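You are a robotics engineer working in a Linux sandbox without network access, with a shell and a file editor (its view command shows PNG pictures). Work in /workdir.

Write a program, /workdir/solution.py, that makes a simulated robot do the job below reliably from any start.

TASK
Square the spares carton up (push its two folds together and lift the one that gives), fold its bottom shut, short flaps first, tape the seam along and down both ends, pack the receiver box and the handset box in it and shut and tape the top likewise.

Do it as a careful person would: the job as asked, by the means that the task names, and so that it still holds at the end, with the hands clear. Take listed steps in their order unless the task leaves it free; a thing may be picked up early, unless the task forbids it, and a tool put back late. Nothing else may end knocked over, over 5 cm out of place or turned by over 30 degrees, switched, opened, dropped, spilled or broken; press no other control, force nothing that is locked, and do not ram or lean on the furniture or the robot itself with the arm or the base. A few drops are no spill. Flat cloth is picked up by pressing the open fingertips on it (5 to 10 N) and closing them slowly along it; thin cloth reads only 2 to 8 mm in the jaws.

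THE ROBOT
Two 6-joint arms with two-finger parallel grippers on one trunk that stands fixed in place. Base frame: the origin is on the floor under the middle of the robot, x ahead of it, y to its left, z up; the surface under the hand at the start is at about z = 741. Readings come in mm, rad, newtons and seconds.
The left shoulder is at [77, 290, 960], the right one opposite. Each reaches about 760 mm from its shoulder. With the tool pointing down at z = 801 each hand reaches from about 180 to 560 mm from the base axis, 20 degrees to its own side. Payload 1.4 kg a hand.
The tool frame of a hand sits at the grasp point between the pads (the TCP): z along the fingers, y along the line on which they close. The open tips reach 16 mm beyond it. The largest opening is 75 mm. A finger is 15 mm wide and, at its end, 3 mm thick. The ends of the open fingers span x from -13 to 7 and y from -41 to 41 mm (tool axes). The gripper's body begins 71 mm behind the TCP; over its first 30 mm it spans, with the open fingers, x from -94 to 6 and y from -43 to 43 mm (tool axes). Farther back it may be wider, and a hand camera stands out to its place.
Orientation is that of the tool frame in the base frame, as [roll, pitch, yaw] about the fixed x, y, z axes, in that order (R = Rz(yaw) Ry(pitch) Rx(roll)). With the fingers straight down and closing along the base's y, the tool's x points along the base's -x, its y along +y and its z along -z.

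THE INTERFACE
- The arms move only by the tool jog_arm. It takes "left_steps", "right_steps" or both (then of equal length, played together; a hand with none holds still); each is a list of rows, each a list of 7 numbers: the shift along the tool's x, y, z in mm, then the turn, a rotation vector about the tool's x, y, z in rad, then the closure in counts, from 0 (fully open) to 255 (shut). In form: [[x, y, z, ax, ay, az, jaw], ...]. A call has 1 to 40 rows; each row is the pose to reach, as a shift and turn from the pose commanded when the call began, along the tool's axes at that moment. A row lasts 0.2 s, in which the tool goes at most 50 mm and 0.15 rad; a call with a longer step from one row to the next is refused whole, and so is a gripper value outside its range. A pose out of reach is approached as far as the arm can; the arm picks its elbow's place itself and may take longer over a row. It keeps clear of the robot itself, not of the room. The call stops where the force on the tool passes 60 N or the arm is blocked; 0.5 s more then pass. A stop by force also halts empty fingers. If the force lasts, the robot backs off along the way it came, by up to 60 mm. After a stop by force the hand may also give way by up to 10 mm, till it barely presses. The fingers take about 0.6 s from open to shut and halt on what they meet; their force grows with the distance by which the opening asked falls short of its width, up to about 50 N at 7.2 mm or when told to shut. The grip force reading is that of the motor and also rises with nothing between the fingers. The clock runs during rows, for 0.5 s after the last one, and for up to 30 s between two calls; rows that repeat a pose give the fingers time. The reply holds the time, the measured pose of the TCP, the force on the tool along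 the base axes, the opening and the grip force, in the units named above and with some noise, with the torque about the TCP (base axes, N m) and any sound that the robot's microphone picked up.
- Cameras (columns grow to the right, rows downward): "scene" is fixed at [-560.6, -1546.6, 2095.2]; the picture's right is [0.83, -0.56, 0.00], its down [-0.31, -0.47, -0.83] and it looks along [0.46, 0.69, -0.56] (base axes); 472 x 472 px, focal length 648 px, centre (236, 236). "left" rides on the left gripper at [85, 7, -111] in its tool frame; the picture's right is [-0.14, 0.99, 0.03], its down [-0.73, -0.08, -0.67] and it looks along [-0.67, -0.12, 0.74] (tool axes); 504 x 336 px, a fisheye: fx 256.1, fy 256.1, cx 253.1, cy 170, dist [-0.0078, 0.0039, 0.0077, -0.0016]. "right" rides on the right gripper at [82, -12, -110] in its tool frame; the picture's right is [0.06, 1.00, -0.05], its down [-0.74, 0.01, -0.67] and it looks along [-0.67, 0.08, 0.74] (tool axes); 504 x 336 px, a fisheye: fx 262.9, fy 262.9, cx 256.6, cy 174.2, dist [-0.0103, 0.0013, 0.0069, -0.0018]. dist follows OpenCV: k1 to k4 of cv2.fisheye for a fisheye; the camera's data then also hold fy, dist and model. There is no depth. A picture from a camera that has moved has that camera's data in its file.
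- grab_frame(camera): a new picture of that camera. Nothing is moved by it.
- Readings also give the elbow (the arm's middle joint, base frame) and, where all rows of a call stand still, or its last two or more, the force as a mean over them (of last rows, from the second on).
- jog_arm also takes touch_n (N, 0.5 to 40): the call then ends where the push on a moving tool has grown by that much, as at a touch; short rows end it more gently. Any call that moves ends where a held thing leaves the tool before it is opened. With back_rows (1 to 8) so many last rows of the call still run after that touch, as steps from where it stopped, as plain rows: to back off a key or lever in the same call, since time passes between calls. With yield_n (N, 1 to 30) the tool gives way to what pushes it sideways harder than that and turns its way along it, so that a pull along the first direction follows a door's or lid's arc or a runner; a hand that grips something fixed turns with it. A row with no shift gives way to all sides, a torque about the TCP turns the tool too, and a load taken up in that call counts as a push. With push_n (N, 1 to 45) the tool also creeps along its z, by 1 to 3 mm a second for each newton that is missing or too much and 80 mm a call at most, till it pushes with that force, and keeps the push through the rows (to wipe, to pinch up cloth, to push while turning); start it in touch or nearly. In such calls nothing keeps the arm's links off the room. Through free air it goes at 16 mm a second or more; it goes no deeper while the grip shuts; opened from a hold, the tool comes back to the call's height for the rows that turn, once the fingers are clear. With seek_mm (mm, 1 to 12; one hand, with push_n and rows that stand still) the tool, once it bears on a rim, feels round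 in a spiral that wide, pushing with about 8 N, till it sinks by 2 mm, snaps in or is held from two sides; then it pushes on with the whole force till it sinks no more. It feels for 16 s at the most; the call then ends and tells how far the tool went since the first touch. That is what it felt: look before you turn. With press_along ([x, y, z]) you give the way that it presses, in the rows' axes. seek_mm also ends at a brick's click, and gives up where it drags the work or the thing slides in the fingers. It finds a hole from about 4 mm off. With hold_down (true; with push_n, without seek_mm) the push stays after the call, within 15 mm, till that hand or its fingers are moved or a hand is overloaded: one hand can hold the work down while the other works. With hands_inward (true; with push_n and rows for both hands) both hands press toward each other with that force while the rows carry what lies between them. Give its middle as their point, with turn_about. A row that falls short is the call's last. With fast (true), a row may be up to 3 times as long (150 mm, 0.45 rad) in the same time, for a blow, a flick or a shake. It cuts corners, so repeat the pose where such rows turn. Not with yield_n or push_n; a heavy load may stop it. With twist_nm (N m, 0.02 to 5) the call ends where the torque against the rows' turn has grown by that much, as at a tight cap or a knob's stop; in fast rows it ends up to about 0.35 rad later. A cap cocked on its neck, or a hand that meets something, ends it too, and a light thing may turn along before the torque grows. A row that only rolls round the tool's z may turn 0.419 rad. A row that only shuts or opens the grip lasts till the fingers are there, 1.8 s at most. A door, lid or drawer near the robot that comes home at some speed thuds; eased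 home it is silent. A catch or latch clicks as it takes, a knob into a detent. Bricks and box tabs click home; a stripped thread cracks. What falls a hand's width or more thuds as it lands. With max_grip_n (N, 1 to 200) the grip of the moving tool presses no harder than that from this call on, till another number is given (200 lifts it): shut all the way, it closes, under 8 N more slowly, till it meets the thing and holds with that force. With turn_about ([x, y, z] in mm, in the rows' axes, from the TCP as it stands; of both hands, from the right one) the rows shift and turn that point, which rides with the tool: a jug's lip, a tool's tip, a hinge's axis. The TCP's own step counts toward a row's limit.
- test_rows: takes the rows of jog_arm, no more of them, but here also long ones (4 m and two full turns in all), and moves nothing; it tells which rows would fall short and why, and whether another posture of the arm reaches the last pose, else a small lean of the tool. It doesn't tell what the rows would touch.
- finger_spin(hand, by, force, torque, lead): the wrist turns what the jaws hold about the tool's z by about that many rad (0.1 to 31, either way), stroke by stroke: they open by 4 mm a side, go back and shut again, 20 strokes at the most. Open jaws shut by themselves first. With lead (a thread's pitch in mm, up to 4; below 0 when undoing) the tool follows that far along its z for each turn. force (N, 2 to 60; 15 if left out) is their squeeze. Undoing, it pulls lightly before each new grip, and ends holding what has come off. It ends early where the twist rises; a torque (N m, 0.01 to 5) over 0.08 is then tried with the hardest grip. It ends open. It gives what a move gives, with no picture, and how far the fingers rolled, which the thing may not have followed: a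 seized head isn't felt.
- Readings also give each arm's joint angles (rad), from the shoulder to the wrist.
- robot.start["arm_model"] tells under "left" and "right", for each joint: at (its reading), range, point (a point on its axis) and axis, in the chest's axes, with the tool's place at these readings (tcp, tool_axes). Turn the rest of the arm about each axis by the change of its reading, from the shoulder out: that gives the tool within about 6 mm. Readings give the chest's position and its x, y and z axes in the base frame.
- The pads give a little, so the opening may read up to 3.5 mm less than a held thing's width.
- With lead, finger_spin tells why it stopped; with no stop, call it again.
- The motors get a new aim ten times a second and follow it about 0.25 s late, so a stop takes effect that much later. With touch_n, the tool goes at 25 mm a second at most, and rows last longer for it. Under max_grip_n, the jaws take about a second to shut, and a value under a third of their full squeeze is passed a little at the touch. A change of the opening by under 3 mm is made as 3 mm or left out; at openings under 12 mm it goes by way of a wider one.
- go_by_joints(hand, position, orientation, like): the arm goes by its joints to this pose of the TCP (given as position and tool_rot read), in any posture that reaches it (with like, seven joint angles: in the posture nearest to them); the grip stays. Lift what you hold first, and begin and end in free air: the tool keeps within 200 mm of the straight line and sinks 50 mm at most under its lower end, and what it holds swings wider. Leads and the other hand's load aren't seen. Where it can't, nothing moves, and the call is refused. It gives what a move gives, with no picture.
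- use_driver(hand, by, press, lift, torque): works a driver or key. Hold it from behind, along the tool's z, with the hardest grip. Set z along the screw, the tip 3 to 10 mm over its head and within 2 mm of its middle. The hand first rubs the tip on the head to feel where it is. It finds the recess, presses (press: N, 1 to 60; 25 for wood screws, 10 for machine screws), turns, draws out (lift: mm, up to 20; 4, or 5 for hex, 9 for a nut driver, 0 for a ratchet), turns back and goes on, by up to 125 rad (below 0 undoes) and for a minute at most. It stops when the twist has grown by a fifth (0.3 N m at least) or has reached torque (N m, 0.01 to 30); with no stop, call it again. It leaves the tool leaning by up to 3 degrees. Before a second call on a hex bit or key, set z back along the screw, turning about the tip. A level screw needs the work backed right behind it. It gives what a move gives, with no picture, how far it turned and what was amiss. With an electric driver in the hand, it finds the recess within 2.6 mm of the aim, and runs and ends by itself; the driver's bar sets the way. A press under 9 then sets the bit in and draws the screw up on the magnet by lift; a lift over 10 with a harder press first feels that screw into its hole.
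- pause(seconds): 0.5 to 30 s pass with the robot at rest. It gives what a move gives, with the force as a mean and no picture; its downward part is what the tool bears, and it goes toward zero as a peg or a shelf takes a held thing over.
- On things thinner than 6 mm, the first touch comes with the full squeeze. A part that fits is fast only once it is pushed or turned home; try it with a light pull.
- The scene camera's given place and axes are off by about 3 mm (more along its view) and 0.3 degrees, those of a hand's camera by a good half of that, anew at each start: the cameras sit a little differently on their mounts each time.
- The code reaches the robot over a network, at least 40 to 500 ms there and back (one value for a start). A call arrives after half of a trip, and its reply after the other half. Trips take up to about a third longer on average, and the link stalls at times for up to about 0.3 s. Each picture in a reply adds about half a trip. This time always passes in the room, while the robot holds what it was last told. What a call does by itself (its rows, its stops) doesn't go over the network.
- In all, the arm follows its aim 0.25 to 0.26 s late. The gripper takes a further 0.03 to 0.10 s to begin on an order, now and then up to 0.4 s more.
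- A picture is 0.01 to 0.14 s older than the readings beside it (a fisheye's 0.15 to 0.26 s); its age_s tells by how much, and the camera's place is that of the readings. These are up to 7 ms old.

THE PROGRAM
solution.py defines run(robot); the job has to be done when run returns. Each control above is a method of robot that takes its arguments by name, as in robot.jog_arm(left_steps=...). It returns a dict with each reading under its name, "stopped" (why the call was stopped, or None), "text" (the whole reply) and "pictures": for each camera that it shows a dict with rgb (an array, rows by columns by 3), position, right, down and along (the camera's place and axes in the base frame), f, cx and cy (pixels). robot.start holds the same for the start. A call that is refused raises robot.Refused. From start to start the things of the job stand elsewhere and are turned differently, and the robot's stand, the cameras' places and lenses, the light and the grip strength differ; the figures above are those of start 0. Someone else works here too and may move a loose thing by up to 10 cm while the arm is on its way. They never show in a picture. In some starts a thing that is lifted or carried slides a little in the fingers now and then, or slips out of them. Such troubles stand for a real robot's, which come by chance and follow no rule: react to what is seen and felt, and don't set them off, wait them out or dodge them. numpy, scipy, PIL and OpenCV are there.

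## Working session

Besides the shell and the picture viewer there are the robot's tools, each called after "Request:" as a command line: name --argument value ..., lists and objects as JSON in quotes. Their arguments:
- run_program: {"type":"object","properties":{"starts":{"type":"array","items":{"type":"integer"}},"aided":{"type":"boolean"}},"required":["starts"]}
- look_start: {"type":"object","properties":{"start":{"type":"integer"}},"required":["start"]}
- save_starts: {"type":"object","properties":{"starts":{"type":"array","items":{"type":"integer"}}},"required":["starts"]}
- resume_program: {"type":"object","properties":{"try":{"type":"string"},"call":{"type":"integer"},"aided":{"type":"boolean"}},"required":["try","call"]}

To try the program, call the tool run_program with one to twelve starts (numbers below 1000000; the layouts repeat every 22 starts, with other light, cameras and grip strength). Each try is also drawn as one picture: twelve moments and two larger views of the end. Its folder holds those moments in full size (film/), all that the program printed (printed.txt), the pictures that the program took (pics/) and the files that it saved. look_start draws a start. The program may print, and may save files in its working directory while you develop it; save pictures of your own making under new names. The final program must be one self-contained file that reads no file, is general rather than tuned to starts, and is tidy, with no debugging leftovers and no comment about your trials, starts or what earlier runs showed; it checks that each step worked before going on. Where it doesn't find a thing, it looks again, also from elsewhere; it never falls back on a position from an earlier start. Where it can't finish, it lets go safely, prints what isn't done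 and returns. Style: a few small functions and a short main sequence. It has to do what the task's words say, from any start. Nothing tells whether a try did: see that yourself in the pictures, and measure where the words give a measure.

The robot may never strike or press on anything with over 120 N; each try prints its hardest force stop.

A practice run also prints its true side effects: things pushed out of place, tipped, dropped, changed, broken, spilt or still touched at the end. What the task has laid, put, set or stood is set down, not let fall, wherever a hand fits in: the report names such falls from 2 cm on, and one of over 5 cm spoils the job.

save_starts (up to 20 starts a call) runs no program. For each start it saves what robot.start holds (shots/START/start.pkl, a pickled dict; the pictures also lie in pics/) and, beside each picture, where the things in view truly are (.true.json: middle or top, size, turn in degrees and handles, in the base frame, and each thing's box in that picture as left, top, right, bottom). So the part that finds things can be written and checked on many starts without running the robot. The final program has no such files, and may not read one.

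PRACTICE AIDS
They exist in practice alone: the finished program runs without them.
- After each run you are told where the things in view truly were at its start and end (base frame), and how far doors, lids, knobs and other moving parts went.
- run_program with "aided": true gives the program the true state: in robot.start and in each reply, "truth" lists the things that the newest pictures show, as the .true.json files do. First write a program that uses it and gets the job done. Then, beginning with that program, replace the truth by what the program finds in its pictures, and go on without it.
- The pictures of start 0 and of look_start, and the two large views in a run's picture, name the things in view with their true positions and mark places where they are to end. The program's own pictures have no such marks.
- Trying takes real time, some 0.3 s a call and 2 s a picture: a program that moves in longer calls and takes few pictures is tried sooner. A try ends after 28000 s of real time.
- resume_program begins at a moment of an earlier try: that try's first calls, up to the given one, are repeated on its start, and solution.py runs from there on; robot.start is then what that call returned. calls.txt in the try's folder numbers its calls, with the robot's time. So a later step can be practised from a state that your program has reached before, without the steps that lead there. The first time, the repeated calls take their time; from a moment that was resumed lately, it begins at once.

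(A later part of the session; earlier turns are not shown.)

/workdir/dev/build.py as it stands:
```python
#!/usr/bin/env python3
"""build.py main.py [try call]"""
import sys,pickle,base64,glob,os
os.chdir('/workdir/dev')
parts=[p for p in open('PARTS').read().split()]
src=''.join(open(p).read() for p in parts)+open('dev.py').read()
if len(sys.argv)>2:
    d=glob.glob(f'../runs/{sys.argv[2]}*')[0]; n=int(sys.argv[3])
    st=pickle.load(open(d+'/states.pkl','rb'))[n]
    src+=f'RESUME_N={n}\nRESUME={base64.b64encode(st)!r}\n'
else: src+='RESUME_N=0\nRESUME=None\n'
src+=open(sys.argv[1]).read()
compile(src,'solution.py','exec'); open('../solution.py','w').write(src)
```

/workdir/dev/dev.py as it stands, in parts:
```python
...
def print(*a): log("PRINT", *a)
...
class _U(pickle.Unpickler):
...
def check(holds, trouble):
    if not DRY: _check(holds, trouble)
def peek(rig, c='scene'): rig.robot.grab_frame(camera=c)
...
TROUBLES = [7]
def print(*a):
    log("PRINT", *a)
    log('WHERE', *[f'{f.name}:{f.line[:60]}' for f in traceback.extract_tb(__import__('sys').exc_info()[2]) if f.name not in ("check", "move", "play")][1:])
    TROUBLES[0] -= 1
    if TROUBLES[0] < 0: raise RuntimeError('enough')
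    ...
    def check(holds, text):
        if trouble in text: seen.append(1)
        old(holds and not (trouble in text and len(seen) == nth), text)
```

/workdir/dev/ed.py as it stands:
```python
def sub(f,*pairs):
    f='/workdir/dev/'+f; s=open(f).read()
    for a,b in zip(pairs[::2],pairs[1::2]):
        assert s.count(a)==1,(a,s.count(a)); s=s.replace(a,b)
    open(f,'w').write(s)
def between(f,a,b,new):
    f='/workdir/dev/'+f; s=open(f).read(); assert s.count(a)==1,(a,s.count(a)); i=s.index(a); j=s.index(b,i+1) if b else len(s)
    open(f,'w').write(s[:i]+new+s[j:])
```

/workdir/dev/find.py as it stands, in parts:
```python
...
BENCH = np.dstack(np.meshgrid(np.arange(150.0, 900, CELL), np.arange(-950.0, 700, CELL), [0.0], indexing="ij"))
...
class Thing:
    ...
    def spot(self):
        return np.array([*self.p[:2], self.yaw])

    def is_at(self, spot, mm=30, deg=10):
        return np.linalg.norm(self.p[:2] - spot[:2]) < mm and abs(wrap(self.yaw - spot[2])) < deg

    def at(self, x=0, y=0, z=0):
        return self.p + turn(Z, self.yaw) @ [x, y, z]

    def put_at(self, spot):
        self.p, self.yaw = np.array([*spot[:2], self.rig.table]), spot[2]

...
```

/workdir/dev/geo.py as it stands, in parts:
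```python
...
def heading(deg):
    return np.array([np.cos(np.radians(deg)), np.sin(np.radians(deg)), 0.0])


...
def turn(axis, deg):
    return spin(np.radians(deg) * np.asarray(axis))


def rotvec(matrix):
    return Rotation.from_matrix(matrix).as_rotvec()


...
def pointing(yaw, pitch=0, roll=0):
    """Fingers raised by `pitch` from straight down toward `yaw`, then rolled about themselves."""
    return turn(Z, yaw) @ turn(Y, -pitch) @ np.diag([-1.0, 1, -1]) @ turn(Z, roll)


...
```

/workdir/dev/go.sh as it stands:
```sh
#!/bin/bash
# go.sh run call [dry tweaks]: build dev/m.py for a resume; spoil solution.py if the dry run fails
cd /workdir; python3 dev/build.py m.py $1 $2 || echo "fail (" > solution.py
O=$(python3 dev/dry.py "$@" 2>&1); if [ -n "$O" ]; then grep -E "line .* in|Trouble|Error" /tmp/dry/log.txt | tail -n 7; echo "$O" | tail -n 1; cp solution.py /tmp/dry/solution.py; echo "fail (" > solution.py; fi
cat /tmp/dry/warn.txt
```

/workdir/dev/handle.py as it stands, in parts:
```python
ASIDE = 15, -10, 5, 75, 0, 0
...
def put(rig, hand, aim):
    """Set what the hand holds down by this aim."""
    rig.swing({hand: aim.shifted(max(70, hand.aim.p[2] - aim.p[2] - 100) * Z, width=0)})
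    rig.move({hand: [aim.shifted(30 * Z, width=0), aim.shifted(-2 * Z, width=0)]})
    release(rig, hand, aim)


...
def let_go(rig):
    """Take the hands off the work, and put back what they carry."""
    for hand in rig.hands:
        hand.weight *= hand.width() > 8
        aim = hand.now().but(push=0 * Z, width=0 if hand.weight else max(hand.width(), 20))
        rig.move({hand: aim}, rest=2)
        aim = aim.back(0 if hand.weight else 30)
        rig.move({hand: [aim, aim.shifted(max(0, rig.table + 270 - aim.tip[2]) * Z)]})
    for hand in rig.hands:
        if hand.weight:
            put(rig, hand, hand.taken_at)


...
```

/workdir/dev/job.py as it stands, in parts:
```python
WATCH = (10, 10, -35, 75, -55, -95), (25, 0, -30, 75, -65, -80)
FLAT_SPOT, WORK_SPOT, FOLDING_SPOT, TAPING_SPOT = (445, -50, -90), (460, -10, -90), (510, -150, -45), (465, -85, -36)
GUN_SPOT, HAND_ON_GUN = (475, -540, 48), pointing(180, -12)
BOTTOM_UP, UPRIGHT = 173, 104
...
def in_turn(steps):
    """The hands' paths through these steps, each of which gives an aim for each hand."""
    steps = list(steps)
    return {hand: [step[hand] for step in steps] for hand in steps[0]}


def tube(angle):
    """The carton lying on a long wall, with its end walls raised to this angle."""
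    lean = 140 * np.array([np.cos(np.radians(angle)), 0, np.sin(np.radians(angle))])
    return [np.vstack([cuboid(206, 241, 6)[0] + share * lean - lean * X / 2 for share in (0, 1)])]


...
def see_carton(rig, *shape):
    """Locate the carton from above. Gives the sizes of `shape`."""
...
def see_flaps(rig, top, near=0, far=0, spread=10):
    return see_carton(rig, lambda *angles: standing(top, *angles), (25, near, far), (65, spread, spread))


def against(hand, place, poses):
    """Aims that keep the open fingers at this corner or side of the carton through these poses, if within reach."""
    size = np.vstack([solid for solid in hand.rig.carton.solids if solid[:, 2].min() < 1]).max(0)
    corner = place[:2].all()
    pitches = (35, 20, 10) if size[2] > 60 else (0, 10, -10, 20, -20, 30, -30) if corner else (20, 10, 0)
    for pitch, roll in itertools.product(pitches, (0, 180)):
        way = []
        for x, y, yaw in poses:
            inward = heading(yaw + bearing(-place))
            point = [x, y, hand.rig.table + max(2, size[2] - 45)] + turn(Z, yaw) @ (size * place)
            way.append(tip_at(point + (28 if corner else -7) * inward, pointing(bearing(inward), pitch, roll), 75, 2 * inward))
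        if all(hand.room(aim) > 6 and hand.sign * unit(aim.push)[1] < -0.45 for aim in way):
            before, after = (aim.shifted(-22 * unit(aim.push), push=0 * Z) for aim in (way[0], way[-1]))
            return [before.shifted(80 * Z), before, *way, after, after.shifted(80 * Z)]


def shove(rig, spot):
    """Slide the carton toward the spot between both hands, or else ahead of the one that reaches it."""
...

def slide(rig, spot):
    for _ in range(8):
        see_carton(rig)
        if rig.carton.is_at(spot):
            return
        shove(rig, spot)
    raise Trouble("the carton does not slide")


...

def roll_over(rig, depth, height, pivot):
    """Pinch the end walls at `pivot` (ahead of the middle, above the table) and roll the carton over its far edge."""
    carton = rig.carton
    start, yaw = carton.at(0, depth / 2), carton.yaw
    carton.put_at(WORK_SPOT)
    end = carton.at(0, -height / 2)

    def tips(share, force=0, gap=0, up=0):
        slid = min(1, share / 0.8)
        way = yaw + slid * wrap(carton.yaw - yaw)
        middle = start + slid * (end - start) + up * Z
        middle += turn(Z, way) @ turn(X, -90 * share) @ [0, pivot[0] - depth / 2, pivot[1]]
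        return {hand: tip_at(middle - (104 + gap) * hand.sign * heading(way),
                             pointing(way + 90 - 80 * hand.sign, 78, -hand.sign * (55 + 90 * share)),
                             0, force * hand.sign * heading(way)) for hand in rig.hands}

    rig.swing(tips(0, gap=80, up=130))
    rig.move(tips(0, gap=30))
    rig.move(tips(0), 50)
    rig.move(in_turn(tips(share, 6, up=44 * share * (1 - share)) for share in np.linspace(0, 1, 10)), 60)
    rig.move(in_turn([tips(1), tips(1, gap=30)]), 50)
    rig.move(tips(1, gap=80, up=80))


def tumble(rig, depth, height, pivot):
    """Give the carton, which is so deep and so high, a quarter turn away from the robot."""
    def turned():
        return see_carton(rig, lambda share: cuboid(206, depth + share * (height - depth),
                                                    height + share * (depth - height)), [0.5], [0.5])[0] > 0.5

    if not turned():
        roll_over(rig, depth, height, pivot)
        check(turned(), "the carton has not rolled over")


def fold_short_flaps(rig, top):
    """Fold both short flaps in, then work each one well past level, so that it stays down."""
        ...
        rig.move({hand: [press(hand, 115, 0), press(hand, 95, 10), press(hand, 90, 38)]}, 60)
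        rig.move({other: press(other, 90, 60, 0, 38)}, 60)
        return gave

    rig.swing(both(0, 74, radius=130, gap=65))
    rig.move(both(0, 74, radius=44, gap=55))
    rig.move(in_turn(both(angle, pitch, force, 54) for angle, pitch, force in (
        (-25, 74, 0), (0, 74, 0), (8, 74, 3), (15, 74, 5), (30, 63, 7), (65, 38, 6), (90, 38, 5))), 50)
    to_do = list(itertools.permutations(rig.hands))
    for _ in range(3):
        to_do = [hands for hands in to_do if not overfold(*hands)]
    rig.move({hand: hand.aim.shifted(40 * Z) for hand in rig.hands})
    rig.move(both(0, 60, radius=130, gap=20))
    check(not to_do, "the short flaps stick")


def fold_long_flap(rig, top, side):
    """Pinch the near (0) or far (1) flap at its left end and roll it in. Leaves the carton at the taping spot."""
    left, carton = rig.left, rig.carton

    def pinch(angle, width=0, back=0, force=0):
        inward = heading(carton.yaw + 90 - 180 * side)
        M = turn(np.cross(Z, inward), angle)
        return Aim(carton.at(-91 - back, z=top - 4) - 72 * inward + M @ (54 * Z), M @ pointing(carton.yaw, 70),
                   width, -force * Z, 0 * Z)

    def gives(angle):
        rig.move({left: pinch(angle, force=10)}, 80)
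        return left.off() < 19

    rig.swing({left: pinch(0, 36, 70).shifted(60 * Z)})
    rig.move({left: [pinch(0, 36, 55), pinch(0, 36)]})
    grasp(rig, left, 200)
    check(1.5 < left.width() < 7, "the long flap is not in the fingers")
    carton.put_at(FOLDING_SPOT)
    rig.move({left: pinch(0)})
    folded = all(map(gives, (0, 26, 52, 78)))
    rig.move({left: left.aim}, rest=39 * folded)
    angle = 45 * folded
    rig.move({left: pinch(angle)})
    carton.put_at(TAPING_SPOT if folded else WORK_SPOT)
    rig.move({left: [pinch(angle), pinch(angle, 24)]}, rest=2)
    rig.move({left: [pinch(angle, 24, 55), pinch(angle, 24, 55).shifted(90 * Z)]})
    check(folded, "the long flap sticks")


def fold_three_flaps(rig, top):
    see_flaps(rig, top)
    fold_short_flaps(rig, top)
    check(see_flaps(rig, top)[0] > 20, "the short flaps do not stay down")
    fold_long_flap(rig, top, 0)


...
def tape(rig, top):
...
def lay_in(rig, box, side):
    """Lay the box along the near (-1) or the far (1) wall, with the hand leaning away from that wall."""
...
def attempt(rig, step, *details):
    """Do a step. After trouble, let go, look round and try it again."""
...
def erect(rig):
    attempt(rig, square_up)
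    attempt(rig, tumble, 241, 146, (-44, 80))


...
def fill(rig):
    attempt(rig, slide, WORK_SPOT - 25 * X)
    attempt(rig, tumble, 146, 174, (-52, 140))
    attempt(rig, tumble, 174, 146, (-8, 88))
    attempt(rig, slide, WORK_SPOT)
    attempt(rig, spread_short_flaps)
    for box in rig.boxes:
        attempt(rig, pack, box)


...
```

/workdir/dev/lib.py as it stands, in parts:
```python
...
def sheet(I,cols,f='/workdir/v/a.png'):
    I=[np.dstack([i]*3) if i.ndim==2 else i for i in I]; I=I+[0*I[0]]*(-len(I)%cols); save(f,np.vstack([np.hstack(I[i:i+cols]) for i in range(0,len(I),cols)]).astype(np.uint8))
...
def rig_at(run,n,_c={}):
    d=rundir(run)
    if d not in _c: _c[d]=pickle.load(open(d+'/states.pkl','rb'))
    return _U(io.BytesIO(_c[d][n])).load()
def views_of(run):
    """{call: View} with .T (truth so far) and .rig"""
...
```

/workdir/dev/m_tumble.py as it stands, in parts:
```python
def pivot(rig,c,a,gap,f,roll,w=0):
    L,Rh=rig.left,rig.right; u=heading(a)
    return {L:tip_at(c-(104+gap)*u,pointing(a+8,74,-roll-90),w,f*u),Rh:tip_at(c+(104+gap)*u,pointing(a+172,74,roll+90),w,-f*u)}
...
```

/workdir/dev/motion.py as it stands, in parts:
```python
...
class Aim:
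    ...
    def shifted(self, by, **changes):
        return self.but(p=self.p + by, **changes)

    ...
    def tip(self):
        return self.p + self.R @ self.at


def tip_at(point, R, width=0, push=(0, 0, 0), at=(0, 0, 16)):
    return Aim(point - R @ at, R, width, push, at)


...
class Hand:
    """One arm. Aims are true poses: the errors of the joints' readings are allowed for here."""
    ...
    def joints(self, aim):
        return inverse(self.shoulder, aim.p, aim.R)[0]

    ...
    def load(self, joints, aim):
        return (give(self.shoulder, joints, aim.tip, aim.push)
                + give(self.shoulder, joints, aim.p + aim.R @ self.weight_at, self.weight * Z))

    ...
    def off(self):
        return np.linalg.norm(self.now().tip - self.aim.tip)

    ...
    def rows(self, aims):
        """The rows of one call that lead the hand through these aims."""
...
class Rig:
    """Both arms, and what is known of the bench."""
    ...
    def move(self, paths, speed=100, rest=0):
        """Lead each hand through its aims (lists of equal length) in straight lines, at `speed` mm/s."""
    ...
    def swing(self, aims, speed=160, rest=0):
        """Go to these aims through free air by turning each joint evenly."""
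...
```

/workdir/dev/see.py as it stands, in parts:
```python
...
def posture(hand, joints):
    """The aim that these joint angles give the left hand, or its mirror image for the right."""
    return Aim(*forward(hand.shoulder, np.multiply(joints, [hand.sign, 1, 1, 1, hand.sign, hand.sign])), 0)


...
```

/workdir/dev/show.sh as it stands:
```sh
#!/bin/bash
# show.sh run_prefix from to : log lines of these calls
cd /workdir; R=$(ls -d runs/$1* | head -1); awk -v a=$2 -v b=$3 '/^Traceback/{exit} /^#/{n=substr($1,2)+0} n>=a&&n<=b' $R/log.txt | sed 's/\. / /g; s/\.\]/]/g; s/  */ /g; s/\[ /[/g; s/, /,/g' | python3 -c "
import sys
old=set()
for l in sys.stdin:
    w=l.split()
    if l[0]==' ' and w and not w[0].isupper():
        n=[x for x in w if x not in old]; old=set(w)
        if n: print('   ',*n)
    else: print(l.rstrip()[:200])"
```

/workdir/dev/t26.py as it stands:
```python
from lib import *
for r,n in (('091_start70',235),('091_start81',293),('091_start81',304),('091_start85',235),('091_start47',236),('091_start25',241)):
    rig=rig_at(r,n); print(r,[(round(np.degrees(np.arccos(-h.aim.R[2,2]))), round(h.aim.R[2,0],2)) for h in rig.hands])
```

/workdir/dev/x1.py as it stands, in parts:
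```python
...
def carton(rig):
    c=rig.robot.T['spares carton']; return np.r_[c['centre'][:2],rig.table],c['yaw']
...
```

```bash
cd /workdir/dev && cat > t27.py <<'E'
"""shove plans and reach of the steps for work spots farther out"""
from lib import *
import lib
def fake(rig):
    Rig.play=lambda s,tracks,**o:[h.rows(a) for h,a in tracks.items()]
    Hand.joints_now=lambda s:s.joints(s.aim); Hand.width=lambda s:3
lib.check=lambda *a:None; lib.see_carton=lambda rig,*a:[0,0,0]; lib.see_flaps=lambda *a:[0,0,0]; lib.take=lambda *a:None; lib.park=lambda *a:None
_e=Hand.eased; EZ=[0]
def eased(s,a,room=4):
    b=_e(s,a,room); EZ[0]=max(EZ[0],round(np.degrees(np.linalg.norm(rotvec(a.R.T@b.R))))); return b
Hand.eased=eased
for x in (460,475,490,505):
    W=np.array([x,-10,-90]); lib.WORK_SPOT=W; out=[]
    def tr(name,f,spot=W,solids=None):
        rig=rig_at('091_start47',232); fake(rig); rig.work=W; rig.carton.put_at(spot); EZ[0]=0
        if solids: rig.carton.solids=solids
        try: f(rig); out.append(f'{name}:{EZ[0]}')
        except Trouble as t: out.append(f'{name}:FAIL')
    def sl(rig):
        for _ in range(5):
            if rig.carton.is_at(W): break
            shove(rig,W); out.append(str(rig.carton.spot.round())+str([round(np.degrees(np.arccos(-h.aim.R[2,2]))) for h in rig.hands])+str(((rig.left.aim.tip-rig.carton.p)@turn(Z,rig.carton.yaw))[:2].round()))
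    tr('slide',sl,(475,-99,-36))
    tr('t1',lambda r:roll_over(r,241,146,(-44,80)),(440,10,-90)); tr('t2',lambda r:roll_over(r,146,174,(-52,140))); tr('t3',lambda r:roll_over(r,174,146,(-8,88)))
    for yaw in (-75,-65,-55): tr(f't2@{yaw}',lambda r:roll_over(r,146,174,(-52,140)),(x,-40,yaw))
    for top in (173,104): tr('short',lambda r:fold_short_flaps(r,top)); tr('long',lambda r:fold_long_flap(r,top,0))
    tr('spread',spread_short_flaps); tr('pack',lambda r:lay_in(r,r.boxes[0],-1)); tr('pack',lambda r:lay_in(r,r.boxes[0],1))
    print(x,*out)
E
time python3 t27.py
```

```text
460 [460. -10. -66.][35, 35][-99.  70.] [460. -10. -90.][35, 10][-132.    0.] slide:8 t1:0 t2:0 t3:0 t2@-75:20 t2@-65:32 t2@-55:42 short:9 long:0 short:5 long:0 spread:0 pack:42 pack:42
475 [475. -10. -51.][35, 35][-99.  70.] [475. -10. -51.][35, 35][-99.  70.] [475. -10. -51.][35, 35][-99.  70.] [475. -10. -51.][35, 35][-99.  70.] [475. -10. -51.][35, 35][-99.  70.] slide:8 t1:0 t2:0 t3:0 t2@-75:20 t2@-65:32 t2@-55:42 short:10 long:0 short:5 long:0 spread:0 pack:42 pack:42
490 [490. -10. -51.][35, 35][-99.  70.] [490. -10. -51.][35, 35][-99.  70.] [490. -10. -51.][35, 35][-99.  70.] [490. -10. -51.][35, 35][-99.  70.] [490. -10. -51.][35, 35][-99.  70.] slide:8 t1:0 t2:0 t3:0 t2@-75:20 t2@-65:32 t2@-55:44 short:12 long:0 short:7 long:0 spread:0 pack:42 pack:42
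505 [505. -10. -51.][36, 35][-99.  70.] [505. -10. -51.][36, 35][-99.  70.] [505. -10. -51.][36, 35][-99.  70.] [505. -10. -51.][36, 35][-99.  70.] [505. -10. -51.][36, 35][-99.  70.] slide:8 t1:0 t2:0 t3:0 t2@-75:20 t2@-65:34 t2@-55:46 short:14 long:0 short:10 long:0 spread:0 pack:42 pack:42
real	0m24.370s
user	0m24.253s
sys	0m0.154s
```

```bash
cd /workdir && cat > dev/m.py <<'E'
def main(rig):
    TROUBLES[0]=0
    shove(rig, WORK_SPOT - 25 * X)
_play=Rig.play
def play(s,tracks,**o):
    n=len(next(iter(tracks.values())))
    low=min(a.tip[2] for t in tracks.values() for a in t)<s.table+170
    for i in range(0,n,2 if low else n):
        _play(s,{h:t[i:i+(2 if low else n)] for h,t in tracks.items()},**o)
        if low and i%6==0: peek(s)
Rig.play=play
E
bash dev/go.sh 091_start47 234
```

```text
EASED 8 right shove:rig.swing({hand: ways[hand][0] for hand in hands})
EASED 6 left shove:rig.move(ways, 70)
EASED 8 right shove:rig.move(ways, 70)
```

Request:
resume_program --try "091_start47" --call 234 --aided true

```text
start 47: the program ran to its end; ended at 633 s after 24 calls; force stops 0; side effects: none; picture: runs/092_start47/film.png
truly, at the start (base frame, mm): spares carton middle [496.0, -247.0, 746.0], turned -101.0 degrees; receiver box middle [484.0, -4.0, 762.0], turned -72.0 degrees; spares carton inside top [452.0, -239.0, 818.0], turned -101.0 degrees; handset box middle [613.0, 4.0, 759.0], turned 144.0 degrees; spares carton back bottom flap middle [385.0, -368.0, 755.0], turned to 0.0 degrees (shut 90.0, open 0.0); spares carton front bottom flap middle [411.0, -231.0, 746.0], turned to 0.0 degrees (shut 90.0, open 0.0); spares carton left bottom flap middle [421.0, -202.0, 752.0], turned to 0.0 degrees (shut 90.0, open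 0.0); spares carton back wall middle [470.0, -384.0, 755.0], turned to 178.0 degrees (shut 90.0, open 0.0); spares carton left wall middle [502.0, -217.0, 752.0], turned to 2.0 degrees (shut 90.0, open 0.0); spares carton back top flap middle [555.0, -401.0, 755.0], turned to 0.0 degrees (shut 90.0, open 0.0); spares carton front top flap middle [581.0, -263.0, 746.0], turned to 0.0 degrees (shut 90.0, open 0.0); spares carton left top flap middle [583.0, -233.0, 752.0], turned to 0.0 degrees (shut 90.0, open 0.0)
truly, at the end (base frame, mm): spares carton middle [376.0, -75.0, 866.0], turned -59.0 degrees; receiver box middle [689.0, 314.0, 762.0], turned 4.0 degrees; spares carton inside top [438.0, -38.0, 910.0], turned -59.0 degrees; handset box middle [511.0, 328.0, 759.0], turned -176.0 degrees; spares carton right bottom flap middle [470.0, -93.0, 912.0], turned to 91.2 degrees (shut 90.0, open 0.0); spares carton front bottom flap middle [407.0, -56.0, 916.0], turned to 90.4 degrees (shut 90.0, open 0.0); spares carton left bottom flap middle [404.0, 21.0, 911.0], turned to 91.9 degrees (shut 90.0, open 0.0); spares carton right wall middle [489.0, -124.0, 866.0], turned to 91.5 degrees (shut 90.0, open 0.0); spares carton left wall middle [385.0, 51.0, 866.0], turned to 91.5 degrees (shut 90.0, open 0.0); spares carton back bottom flap middle [467.0, -16.0, 916.0], turned to 90.4 degrees (shut 90.0, open 0.0); spares carton back wall middle [498.0, 2.0, 866.0], turned to 88.5 degrees (shut 90.0, open 0.0); spares carton right top flap middle [489.0, -124.0, 783.0], turned to -0.1 degrees (shut 90.0, open 0.0); spares carton front top flap middle [377.0, -74.0, 779.0], turned to 1.5 degrees (shut 90.0, open 0.0); spares carton left top flap middle [385.0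, 51.0, 783.0], turned to 1.3 degrees (shut 90.0, open 0.0); spares carton back top flap middle [496.0, 1.0, 779.0], turned to 3.8 degrees (shut 90.0, open 0.0); blue tape gun middle [488.0, -554.0, 773.0], turned 49.0 degrees
truly, parts that move: spares carton back bottom flap turns from 90 (shut) to 0 (open) degrees: 0 at the start, 0 to 90.4 on the way, 90.4 at the end; spares carton front bottom flap turns from 90 (shut) to 0 (open) degrees: 0 at the start, -1.1 to 90.4 on the way, 90.4 at the end; spares carton left bottom flap turns from 90 (shut) to 0 (open) degrees: 0 at the start, 0 to 152.5 on the way, 91.9 at the end; spares carton back wall turns from 90 (shut) to 0 (open) degrees: 178 at the start, 45 to 178 on the way, 88.5 at the end; spares carton left wall turns from 90 (shut) to 0 (open) degrees: 2 at the start, 2 to 135 on the way, 91.5 at the end; spares carton back top flap turns from 90 (shut) to 0 (open) degrees: 0 at the start, -0.7 to 12.2 on the way, 3.8 at the end; spares carton front top flap turns from 90 (shut) to 0 (open) degrees: 0 at the start, -1.2 to 3.7 on the way, 1.5 at the end; spares carton left top flap turns from 90 (shut) to 0 (open) degrees: 0 at the start, 0 to 4 on the way, 1.3 at the end
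```

```bash
cd /workdir && bash dev/show.sh 092 0 999 | cut -c1-150
```

```text
#235 shove 614 L [437 13 945] e [0 0 0] w75 R [513 -216 945] e [0 0 -1] w75
    lB=92 lW=92 rB=92 spa[437,-164,866]y-34t90
#236 shove 615 L [437 13 931] e [0 0 -1] w75 R [513 -216 931] e [-1 0 -3] w75
#238 shove 616 L [437 13 905] e [0 0 0] w75 R [513 -216 905] e [1 0 1] w75
#239 shove 617 L [437 13 878] e [0 1 -1] w75 R [513 -216 878] e [0 1 0] w75
#240 shove 618 L [438 6 865] e [-3 0 -1] w75 R [511 -209 865] e [-1 2 -2] w75
#242 shove 620 L [441 -8 865] e [-1 0 4] w75 f [1 -3 -1] R [509 -195 865] e [0 2 -3] w75
    spa[438,-164,866]y-33t90
#243 shove 621 L [442 6 865] e [-2 -5 4] w75 R [497 -184 865] e [2 -2 0] w75
    bT=3 spa[430,-154,869]y-37t91
#244 shove 622 L [443 20 865] e [-1 -6 4] w75 R [485 -174 865] e [4 -3 3] w75 f [0 2 -1]
    bT=7 spa[422,-141,871]y-41t91
    spa[421,-141,871]y-41t91
#246 shove 623 L [445 33 865] e [-1 -8 4] w75 R [473 -163 865] e [9 -4 3] w75 f [-1 3 -1]
    bT=3 spa[417,-129,871]y-41t91
#247 shove 624 L [446 46 865] e [-1 -7 4] w75 R [461 -152 865] e [9 -4 5] w75 f [0 3 -2]
    bT=7 spa[408,-114,872]y-45t91
#248 shove 625 L [448 59 865] e [-2 -10 4] w75 R [449 -140 865] e [11 -9 8] w75 f [0 4 -3]
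    bT=12 rB=91 spa[402,-105,874]y-48t91
#250 shove 626 L [449 71 865] e [-4 -6 3] w75 R [437 -127 865] e [11 -5 6] w75 f [0 3 -2]
    bT=5 spa[392,-84,870]y-52t90
#251 shove 628 L [451 82 865] e [-3 -6 4] w75 R [424 -114 865] e [12 -5 6] w75 f [-1 3 -1]
    bT=9 spa[385,-70,871]y-56t90
#252 shove 628 L [455 95 865] e [-3 -7 3] w75 R [415 -115 865] e [11 -4 6] w75 f [-1 3 -1]
    spa[378,-66,871]y-58t90
#254 shove 630 L [460 108 865] e [0 -1 2] w75 R [410 -128 865] e [1 -2 -1] w75
    bT=4 spa[369,-72,865]y-58t87
#255 shove 631 L [460 108 891] e [1 1 -2] w75 R [410 -128 891] e [-1 -2 -1] w75
    spa[369,-72,865]y-59t87
#256 shove 632 L [460 108 918] e [0 0 -3] w75 R [410 -128 918] e [-2 -1 -1] w75
    spa[376,-75,866]y-59t90
#258 shove 633 L [460 108 945] e [0 0 -1] w75 R [410 -128 945] e [-1 -2 -1] w75
```

```bash
cd /workdir/dev && python3 - <<'E'
from ed import *
sub('job.py',
'''FLAT_SPOT, WORK_SPOT, FOLDING_SPOT, TAPING_SPOT = (445, -50, -90), (460, -10, -90), (510, -150, -45), (465, -85, -36)
''','''FLAT_SPOT, FOLDING_SPOT, TAPING_SPOT, TUMBLING_SPOT = (445, -50, -90), (510, -150, -45), (465, -85, -36), (460, -75, -90)
''',
'''def tube(angle):''','''def work_spot(rig):
    """Where the carton stands between both hands, clear of the table's front edge."""
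    edge = BENCH[(rig.top > 0) & (BENCH[..., 1] == 0)][0, 0]
    return np.clip(edge + 90, 460, 505), -10, -90


def tube(angle):''',
'''    corner = place[:2].all()
    pitches = (35, 20, 10) if size[2] > 60 else''','''    corner, tall = place[:2].all(), size[2] > 60
    pitches = (35, 20, 10) if tall else''',
'''        way = []
        for x, y, yaw in poses:''','''        way, depth = [], (28 if corner else -7) - 0.6 * tall * (35 - pitch)
        for x, y, yaw in poses:''',
'''point + (28 if corner else -7) * inward,''','''point + depth * inward,''',
'''max(2, size[2] - 45)''','''max(2, size[2] - 40)''',
'''def slide(rig, spot):
    for _ in range(8):
        see_carton(rig)
        if rig.carton.is_at(spot):''','''def slide(rig, spot, *tolerances):
    for _ in range(8):
        see_carton(rig)
        if rig.carton.is_at(spot, *tolerances):''',
'''def roll_over(rig, depth, height, pivot):''','''def roll_over(rig, depth, height, pivot, lift):''',
'''    carton.put_at(WORK_SPOT)
    end''','''    carton.put_at(work_spot(rig))
    end''',
'''        middle = start + slid * (end - start) + up * Z
        middle += turn(Z, way) @ turn(X, -90 * share) @ [0, pivot[0] - depth / 2, pivot[1]]
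        return {hand: tip_at(middle - (104 + gap) * hand.sign * heading(way),
''','''        edge, M = start + slid * (end - start) + up * Z, turn(Z, way) @ turn(X, -90 * share)
        # The right tip presses higher than the left, against the creases' pull toward flat.
        return {hand: tip_at(edge + M @ ([0, pivot[0] - depth / 2, pivot[1]] - hand.sign * np.array([104 + gap, 0, 6])),
''',
'''up=44 * share * (1 - share)''','''up=4 * lift * share * (1 - share)''',
'''def tumble(rig, depth, height, pivot):''','''def tumble(rig, depth, height, pivot, lift):''',
'''        roll_over(rig, depth, height, pivot)''','''        roll_over(rig, depth, height, pivot, lift)''',
'''    to_do = list(itertools.permutations(rig.hands))
''','''    check(all(hand.off() < 55 for hand in rig.hands), "the short flaps are blocked")
    to_do = list(itertools.permutations(rig.hands))
''',
'''TAPING_SPOT if folded else WORK_SPOT''','''TAPING_SPOT if folded else work_spot(rig)''',
'''def fold_three_flaps(rig, top):
    see_flaps(rig, top)
''','''def spread_long_flaps(rig, top):
    """Bend the long flaps outward a little, so that the short ones pass between them."""
    carton = rig.carton

    def tips(along, aside, up, force=0):
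        return {hand: tip_at(carton.at(-along * hand.sign, aside * hand.sign, top + up),
                             pointing(carton.yaw + 90 - 70 * hand.sign, 30), 0, force * hand.sign * heading(carton.yaw + 90))
                for hand in rig.hands}

    way = [tips(60, 45, 130), tips(40, 50, 50), tips(0, 50, 50), tips(0, 66, 50)]
    rig.swing(way[0])
    rig.move(in_turn([*way[1:], tips(0, 75, 50, 3.5)]), 60, rest=5)
    rig.move(in_turn(way[::-1]), 60)


def fold_three_flaps(rig, top):
    if see_flaps(rig, top)[0] < -5:
        spread_long_flaps(rig, top)
        see_flaps(rig, top)
''',
'''241, 146, (-44, 80))''','''241, 146, (-44, 80), 4)''',
'''    attempt(rig, slide, WORK_SPOT - 25 * X)
    attempt(rig, tumble, 146, 174, (-52, 140))
    attempt(rig, tumble, 174, 146, (-8, 88))
    attempt(rig, slide, WORK_SPOT)
''','''    attempt(rig, slide, TUMBLING_SPOT)
    attempt(rig, tumble, 146, 174, (-52, 140), 11)
    attempt(rig, tumble, 174, 146, (-8, 88), 10)
    attempt(rig, slide, work_spot(rig), 45, 15)
''')
s=open('t27.py').read()
s=s.replace("lib.WORK_SPOT=W","lib.work_spot=lambda r:W").replace("(-44,80))","(-44,80),4)").replace("(-52,140))","(-52,140),11)").replace("(-8,88))","(-8,88),10)")
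s=s.replace("rig.work=W;","rig.left.aim=posture(rig.left,ASIDE).shifted(-150*Z);")
s=s.replace("is_at(W)","is_at(TUMBLING_SPOT)").replace("shove(rig,W)","shove(rig,TUMBLING_SPOT)")
s=s.replace("for yaw in (-75,-65,-55): tr(f't2@{yaw}',lambda r:roll_over(r,146,174,(-52,140),11),(x,-40,yaw))","for sp in ((460,-75,-90),(460,-100,-80),(460,-100,-100),(440,-60,-80),(480,-75,-100)): tr(f't2@{sp}',lambda r:roll_over(r,146,174,(-52,140),11),sp)")
s=s.replace("tr('spread',spread_short_flaps);","tr('spread',spread_short_flaps);tr('spreadL',lambda r:spread_long_flaps(r,104));")
open('t27.py','w').write(s)
E
python3 t27.py
```

```text
460 [460. -75. -51.][35, 35][-99.  70.] [460. -75. -66.][37, 35][-99.  70.] [460. -75. -90.][35, 10][-132.    0.] slide:8 t1:0 t2:0 t3:0 t2@(460, -75, -90):11 t2@(460, -100, -80):24 t2@(460, -100, -100):4 t2@(440, -60, -80):19 t2@(480, -75, -100):0 short:9 long:0 short:5 long:0 spread:0 spreadL:4 pack:16 pack:16
475 [460. -75. -51.][35, 35][-99.  70.] [460. -75. -66.][37, 35][-99.  70.] [460. -75. -90.][35, 10][-132.    0.] slide:8 t1:0 t2:0 t3:0 t2@(460, -75, -90):11 t2@(460, -100, -80):24 t2@(460, -100, -100):4 t2@(440, -60, -80):19 t2@(480, -75, -100):0 short:10 long:0 short:5 long:0 spread:0 spreadL:6 pack:18 pack:18
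490 [460. -75. -51.][35, 35][-99.  70.] [460. -75. -66.][37, 35][-99.  70.] [460. -75. -90.][35, 10][-132.    0.] slide:8 t1:0 t2:0 t3:0 t2@(460, -75, -90):11 t2@(460, -100, -80):24 t2@(460, -100, -100):4 t2@(440, -60, -80):19 t2@(480, -75, -100):0 short:12 long:0 short:7 long:0 spread:0 spreadL:10 pack:22 pack:22
505 [460. -75. -51.][35, 35][-99.  70.] [460. -75. -66.][37, 35][-99.  70.] [460. -75. -90.][35, 10][-132.    0.] slide:8 t1:0 t2:0 t3:0 t2@(460, -75, -90):11 t2@(460, -100, -80):24 t2@(460, -100, -100):4 t2@(440, -60, -80):19 t2@(480, -75, -100):0 short:14 long:0 short:10 long:0 spread:0 spreadL:12 pack:24 pack:24
```

```bash
cd /workdir && bash dev/show.sh 091_start21 224 232 | cut -c1-170;  bash dev/show.sh 091_start21 277 283 | cut -c1-170; grep -m1 "WHERE tape:move_gun" runs/091_start21/log.txt; ls runs/091_start21/pics | grep scene
```

```text
#224 lay_tape 589 L [491 -52 995] e [0 2 4] w0 R [347 -16 873] e [-4 -3 -4] w22
    lW=87 rB=97 rW=87 spa[424,-157,865]y-34t90 rec[407,349,762]y-178t0 han[406,435,759]y-178t0 blu[309,-3,1006]y-34t90
#225 lay_tape 593 L [452 207 1285] e [-1 -1 -1] w0
    blu[309,-2,1006]y-34t90
#226 lay_tape 599 R [587 -188 975] e [-1 -3 5] w22 f [2 2 -1]
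    blu[639,-236,1111]y135t91
#227 put 605 R [457 -588 1060] e [49 50 28] w0 f [-12 -4 -1] TEXT heard: thud | stopped in row 26 (right hand): the held thing left the tool; the commanded pose is now th
#228 anchor 606
PRINT Trouble: a move was stopped.
WHERE tape:put(rig,right,right.taken_at) put:rig.swing({hand: aim.shifted(max(70,hand.aim.p[2] - aim.p[2 swing:self.move(paths,speed,rest)
#230 let_go 608 L [450 206 1284] e [2 0 -3] w20
#231 let_go 609 L [435 228 1298] e [1 -2 -2] w20
#232 let_go 610 R [507 -537 1089] e [0 -1 1] w20
#279 look_round 689 L [312 382 995] e [3 2 0] w0 R [313 -349 988] e [-2 1 1] w0
 SEEN tape gun [478.2 -539.2] 47.8 err [-160.8 -303.2] -87.2 clarity 0.14
 SEEN tape gun [840 -285] 120.0 err [201 -49] -15.0 clarity 0.68
 SEEN handset box [421.1 442 ] 0.2 err [15.1 7 ] -1.8 clarity 0.97
 SIZES [135.4 54.1 35.7]
 SEEN receiver box [418.9 355.8] 0.3 err [11.9 6.8] -1.7 clarity 0.99
 SIZES [113.6 56.7 42 ]
#282 carry 700 L [321 385 1059] e [2 1 1] w0
PRINT Trouble: the tape gun is out of reach.
WHERE tape:move_gun(rig,GUN_SPOT) move_gun:carry(rig,right,gun,within_reach(right,gun,spot)) carry:take(rig,hand,thing,lambda: aims()[0]) take:rig.swing({hand: looking_at
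WHERE tape:move_gun(rig, GUN_SPOT) move_gun:carry(rig, right, gun, within_reach(right, gun, spot)) carry:take(rig, hand, thing, lambda: aims()[0]) take:rig.swing({hand: looking_at(hand, grip())}, rest=SETTLING) <lambda>:take(rig, hand, thing, lambda: aims()[0]) aims:check(all(pair), f"the {thing.name} is out of reach")
000_scene.json
000_scene.png
268_scene.json
268_scene.png
324_scene.json
324_scene.png
380_scene.json
380_scene.png
436_scene.json
436_scene.png
```

```bash
cd /workdir && python3 - <<'E'
import pickle,cv2,numpy as np
o=None
for k,name,rr,p in pickle.load(open('/workdir/runs/091_start21/rec.pkl','rb')):
    for t in rr.get('truth',[]):
        if t['name']=='blue tape gun' and k>=226 and t['centre']!=o: print(k,t); o=t['centre']
a=cv2.imread('runs/091_start21/pics/268_scene.png'); b=cv2.imread(sorted(__import__('glob').glob('runs/091_start21/film/*'))[-1])[:,120:520]
cv2.imwrite('v/a.png',np.hstack([cv2.resize(a,(708,708)),cv2.resize(b,(708,708))]))
E
grep -h "left the tool" runs/0[789]*/log.txt | sed 's/TEXT.*stopped in/ /' | cut -c1-130
```

```text
226 {'name': 'blue tape gun', 'centre': [639.0, -236.0, 1111.0], 'size': [307.0, 125.0, 58.0], 'yaw': 135.0, 'tilt': 91, 'foot_top_z': [950.0, 1272.0], 'handles': [[634.0, -235.0, 1206.0]]}
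#55 take 116 L [641. 100. 832.] e [ 9 -2 21] w23 f [ 1  0 -4]   row 4 (left hand): the held thing left the tool; the commanded pos
#267 take 656 R [ 488. -600.  827.] e [ 7 -1 19] w0 f [ 1  0 -5]   row 4 (right hand): the held thing left the tool; the commanded
#55 take 114 L [626. 142. 833.] e [ 9 -3 15] w36 f [ 0  0 -2]   row 4 (left hand): the held thing left the tool; the commanded pos
#70 put 161 L [570. 320. 843.] e [  1 -45   4] w31 f [-1  3 -1]   row 13 (left hand): the held thing left the tool; the commanded 
#127 carry 240 L [591.  37. 833.] e [  4  -3 -16] w41 f [-3  3  5]   row 3 (left hand): the held thing left the tool; the commande
#192 carry 353 L [572.  52. 833.] e [  5  -3 -31] w51 f [-6  2  9]   row 3 (left hand): the held thing left the tool; the commande
#477 put 1209 R [ 505. -614.  770.] e [ 10   3 225] w0 f [ 14  12 -47]   row 4 (right hand): the held thing left the tool; the com
#456 tape 904 R [ 424. -527.  958.] e [ 43 -41 -73] w0 f [-10  -4  20]   row 7 (right hand): the held thing left the tool; the com
#81 carry 171 L [466. -27. 833.] e [ 7 -5 10] w27 f [ 1  0 -2]   row 4 (left hand): the held thing left the tool; the commanded po
#579 carry 1391 R [ 478. -572.  829.] e [ 3  1 10] w0 f [-1  0 -2]   row 4 (right hand): the held thing left the tool; the command
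#57 carry 142 L [665.  89. 836.] e [ 9 -4 15] w38   row 4 (left hand): the held thing left the tool; the commanded pose is now the
#381 tape 960 R [ 398. -532.  952.] e [ 51 -37 -78] w0 f [-13  -5  25]   row 7 (right hand): the held thing left the tool; the com
#763 carry 2026 R [ 459. -591.  832.] e [ 8  3 18] w0 f [ 0 -1 -5]   row 4 (right hand): the held thing left the tool; the command
#389 tape 1010 R [ 391. -540.  954.] e [ 46 -35 -70] w0 f [-12  -4  21]   row 7 (right hand): the held thing left the tool; the co
#227 put 605 R [ 457. -588. 1060.] e [49 50 28] w0 f [-12  -4  -1]   row 26 (right hand): the held thing left the tool; the comman
#387 carry 938 L [587. 353. 834.] e [4 1 5] w36   row 4 (left hand): the held thing left the tool; the commanded pose is now the m
```

View /workdir/v/a.png

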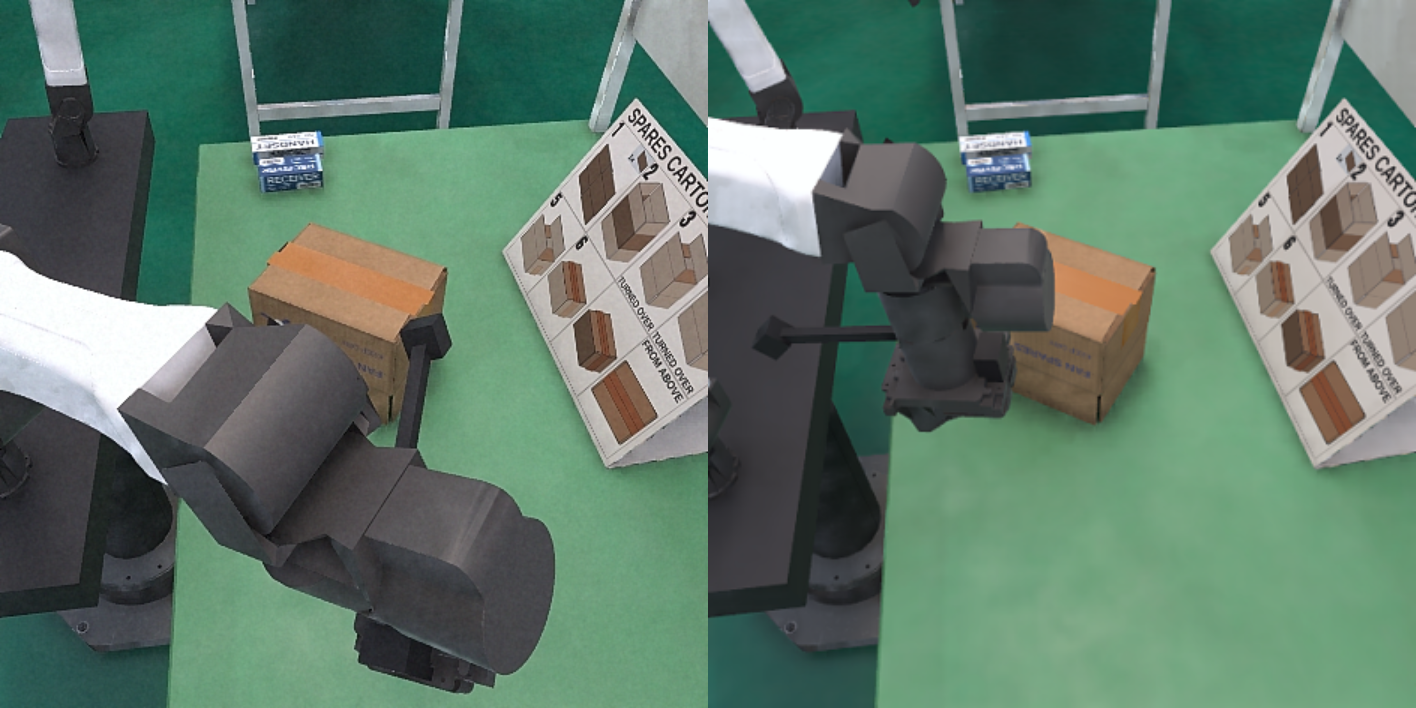

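```bash
cd /workdir/dev && cat > t.py <<'E'
from lib import *
V=views_of('091_start21'); vs=[v for n,v in V.items() if 233<n<282 and v.side=='right']
sheet([cv2.resize(v.rgb,(378,252)) for v in vs[2:4]+vs[5:8]+vs[-1:]],3)
E
python3 t.py
```

```text
(no output)
```

View /workdir/v/a.png

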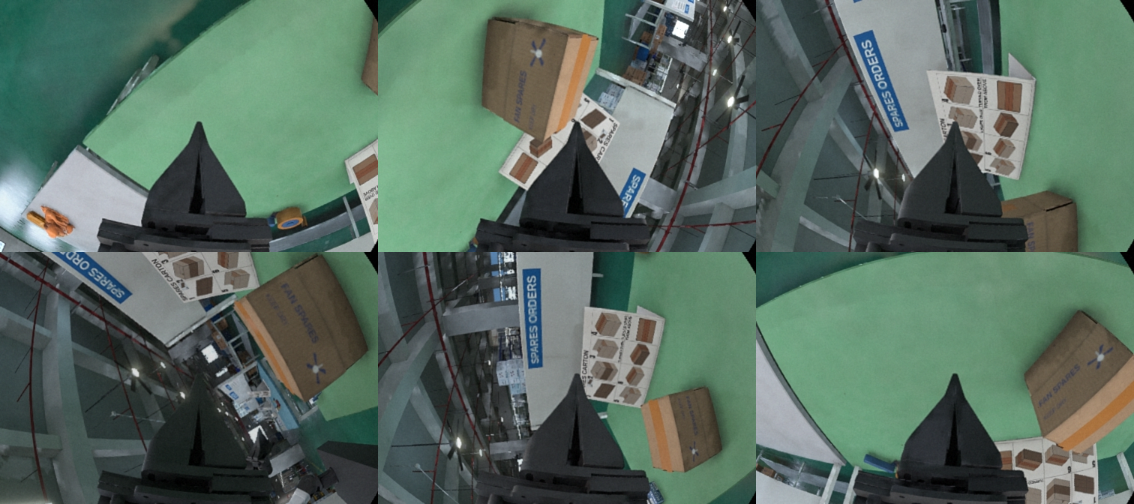

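```bash
cd /workdir && bash dev/show.sh 091_start21 196 226 | grep -E "SEAT|ROLLER|take|tape gun| tape " | cut -c1-150; grep -l "left the tool" runs/0[789]*/log.txt | while read f; do echo $f $(grep "left the tool" $f | cut -d' ' -f1-2); done; f=$(grep -l "^#477 put 1209" runs/*/log.txt); r=$(basename $(dirname $f)); bash dev/show.sh $r 446 478 | grep -E "SEAT|ROLLER|take|tape gun| tape | put|blu" | cut -c1-150 | tail -32
```

```text
#198 take 512 R [457 -568 915] e [-2 1 2] w75
 SEEN tape gun [478.2 -539.2] 47.8 err [-17.8 -0.2] -1.2 clarity 0.96
#200 take 514 R [445 -602 881] e [-1 -2 3] w75
#201 take 517 R [457 -588 768] e [-1 -2 2] w75
#202 take 519 R [457 -588 768] e [-2 -2 1] w22
 SEAT [-0.6 -0.1 3.2]
#204 tape 522 R [397 -528 958] e [-4 0 -3] w22
 SEAT [-0.6 -0.1 4 ]
 ROLLER in carton [120 5] z -13 in gun [-3 2 -6]
 ROLLER in carton [93 7] z 11 in gun [-2 -1 -4]
 ROLLER in carton [43 8] z 10 in gun [0 3 -1]
 ROLLER in carton [-77 1] z 12 in gun [7 1 8]
 ROLLER in carton [-114 5] z -51 in gun [6 -1 5]
 ROLLER in carton [-116 1] z -51 in gun [5 -3 6]
runs/078_start14/log.txt #55 take
runs/079_start14/log.txt #267 take
runs/079_start6/log.txt #55 take
runs/082_start13/log.txt #70 put
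runs/082_start6/log.txt #127 carry #192 carry
runs/084_start16/log.txt #477 put
runs/089_start21/log.txt #456 tape
runs/089_start6/log.txt #81 carry #579 carry
runs/090_start49/log.txt #57 carry #381 tape #763 carry
runs/090_start55/log.txt #389 tape
runs/091_start21/log.txt #227 put
runs/091_start74/log.txt #387 carry
#451 take 1131 R [505 -614 772] e [2 0 6] w22
    blu[525,-564,776]y55t4
#453 tape 1134 R [445 -554 962] e [-1 1 -2] w22
    bT=45 rT=87 blu[460,-504,956]y55t5
    fT=46 lT=91 lW=89 blu[645,-222,1019]y128t92
    bT=90 fT=90 rT=90 blu[644,-221,1019]y127t92
    rT=91 blu[617,-200,938]y127t92
    blu[616,-200,938]y129t92
    rec[458,-130,771]y144t0 blu[616,-200,970]y130t92
 ROLLER in carton [117 6] z -15 in gun [2 2 -11]
    rec[458,-130,772]y144t0 blu[620,-203,975]y129t92
    rec[458,-130,771]y144t0 blu[598,-184,997]y119t93
 ROLLER in carton [96 11] z 10 in gun [1 3 -11]
    rT=92 blu[549,-151,1000]y105t93
 ROLLER in carton [42 11] z 11 in gun [2 4 -10]
    rec[458,-130,772]y144t0 blu[549,-150,1000]y106t93
    blu[330,13,981]y-35t91
 ROLLER in carton [-80 7] z 10 in gun [4 1 -9]
    rT=91 blu[307,35,956]y-33t92
    blu[307,34,958]y-33t92
    blu[307,35,926]y-33t92
 ROLLER in carton [-115 16] z -48 in gun [3 1 -12]
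PRINT Trying again: the tape does not run as it should.
WHERE tape:lay_tape(rig,top) lay_tape:stroke("rip",roller(-115,-42,-55,5 * u)) stroke:check(sound in rig.heard and right.off() < 22,"the tape doe
    spa[525,-48,798]y-35t90 rec[480,-145,772]y146t0 blu[317,20,927]y-37t91
    spa[528,-50,798]y-35t90 rec[482,-146,772]y146t0 blu[318,18,927]y-37t91
    rec[483,-147,772]y146t0 blu[318,15,925]y-37t91
    blu[318,16,1129]y-37t91
#476 put 1208 R [505 -614 1046] e [-2 -2 -2] w22
    blu[531,-571,1032]y42t25
#477 put 1209 R [505 -614 770] e [10 3 225] w0 f [14 12 -47] TEXT heard: thud | stopped in row 4 (right hand): the held thing left the tool; the comma
    blu[560,-654,775]y-61t0
```

```bash
cd /workdir/dev && python3 - <<'E'
from ed import *
sub('job.py','(460, -75, -90)','(460, -20, -90)')
sub('handle.py','''    rig.swing({hand: aim.shifted(max(70, hand.aim.p[2] - aim.p[2] - 100) * Z, width=0)})''','''    rig.swing({hand: aim.shifted(70 * Z, width=0)})''',
'''        if hand.weight:
            put(rig''','''        if hand.weight:
            rig.swing({hand: hand.taken_at.shifted((hand.aim.p - hand.taken_at.p - 100) * Z, width=0)})
            put(rig''')
s=open('t27.py').read()
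s=s.replace("((460,-75,-90),(460,-100,-80),(460,-100,-100),(440,-60,-80),(480,-75,-100))","((460,-20,-90),(460,-40,-80),(460,-20,-85))")
open('t27.py','w').write(s)
E
python3 t27.py | head -1; cat > m.py <<'E'
def main(rig):
    for top in (173,104):
        tape(rig,top)
    rig.carton.put_at((490,-10,-90)); spread_long_flaps(rig,104);rig.carton.put_at((450,-10,-80)); spread_long_flaps(rig,104)
is_taped=lambda *a:True
E
cd ..; bash dev/go.sh 091_start21 192; cat dev/tapek.py
```

```text
460 [460. -20. -66.][37, 35][-99.  70.] [460. -20. -90.][35, 10][-132.    0.] slide:10 t1:0 t2:0 t3:0 t2@(460, -20, -90):2 t2@(460, -40, -80):15 t2@(460, -20, -85):7 short:9 long:0 short:5 long:0 spread:0 spreadL:4 pack:16 pack:16
NEAR arms/plate/pole/table+22 [  4.  30. 217. 172.] spread_long_flaps:rig.move(in_turn([*way[1:], tips(0, 75, 50, 3.5)])
NEAR arms/plate/pole/table+22 [  4.  30. 217. 172.] spread_long_flaps:rig.move(in_turn(way[::-1]), 60)
EASED 4 left spread_long_flaps:rig.move(in_turn([*way[1:], tips(0, 75, 50, 3.5)])
EASED 2 left spread_long_flaps:rig.move(in_turn(way[::-1]), 60)
from coll import *
from gunk import gunR
from scipy.spatial import cKDTree
def tube(a,b,r,n=8):
    e=unit(b-a); p=unit(np.cross(e,[.1,.2,1])); q=np.cross(e,p)
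    return np.array([c+r*(np.cos(t)*p+np.sin(t)*q) for c in np.linspace(a,b,n) for t in np.arange(8)*np.pi/4])
def arm(side,p,R,w):
    P,q,room=arm_points(side,p,R,w); L=links(SHOULDER[side],q)
    return np.vstack([P,tube(L[1][0],L[2][0],38),tube(L[2][0],L[2][0]+L[2][1]@[60,0,60],42,3)]),room
GUN=np.array([[x,34+y,z] for x in range(-295,-160,20) for y in(-11,11) for z in(-17,17)]+[[-106+54*np.cos(t),59.5+54*np.sin(t),z] for t in np.arange(16)*np.pi/8 for z in(-29,0,29)]+[[x,y,z] for x,y in((10,0),(0,-11),(-12,26),(-40,0),(-80,0),(-120,0),(-160,20)) for z in(-29,29)])
POLE=tube(np.array([0,0,900.]),np.array([0,0,1500.]),20,30)
def dist(A,B): return cKDTree(A).query(B)[0].min()
def score(c,d,tau,hu=-10,lean=28,pitch=25,v=False):
    D=heading(d); G=pointing(180,-tau); g=np.array([-192,34,-3.]); V=heading(d-90); o=[]
    for top in (915,835):
        C=np.r_[c,top]; R=turn(D,lean)@pointing(d+180,pitch); H,hr=arm('left',C-hu*D+50*V-R@[0,0,16],R,0)
        R=pointing(d+180,33); H1,hr1=arm('left',C+60*D-R@[0,0,16],R,36)
        for i,(p,n) in enumerate([(C-135*D-45*Z,8),(C-114*D+22*Z,8),(C-20*D+12*Z,8),(C-20*D+12*Z,8),(C+40*D+12*Z,-25),(C+100*D+20*Z,-55),(C+125*D,-55),(C+114*D-45*Z,-55),(C+120*D-45*Z,-35)]):
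            R=gunR(d,n); A,r=arm('right',p+R@g,R@G,22); A=np.vstack([A,p+GUN@R.T])
            o.append([r,min(hr,hr1),dist(A,H1 if i<3 else H),dist(A,POLE),plate(A)])
    if v: print(np.array(o))
    return np.min(o,0)
if __name__=='__main__':
    res=[]
    for tau in (10,20,30):
      for d in (130,140,150,160):
        for x in (430,470,510):
          for y in (-150,-100,-50,0,50):
            s=score((x,y),d,tau); res.append((min(s[0]*2,s[1]*2,*s[2:]),tau,d,x,y,s))
    res.sort(key=lambda r:-r[0])
    for r in res[:25]: print(*r[1:])
```

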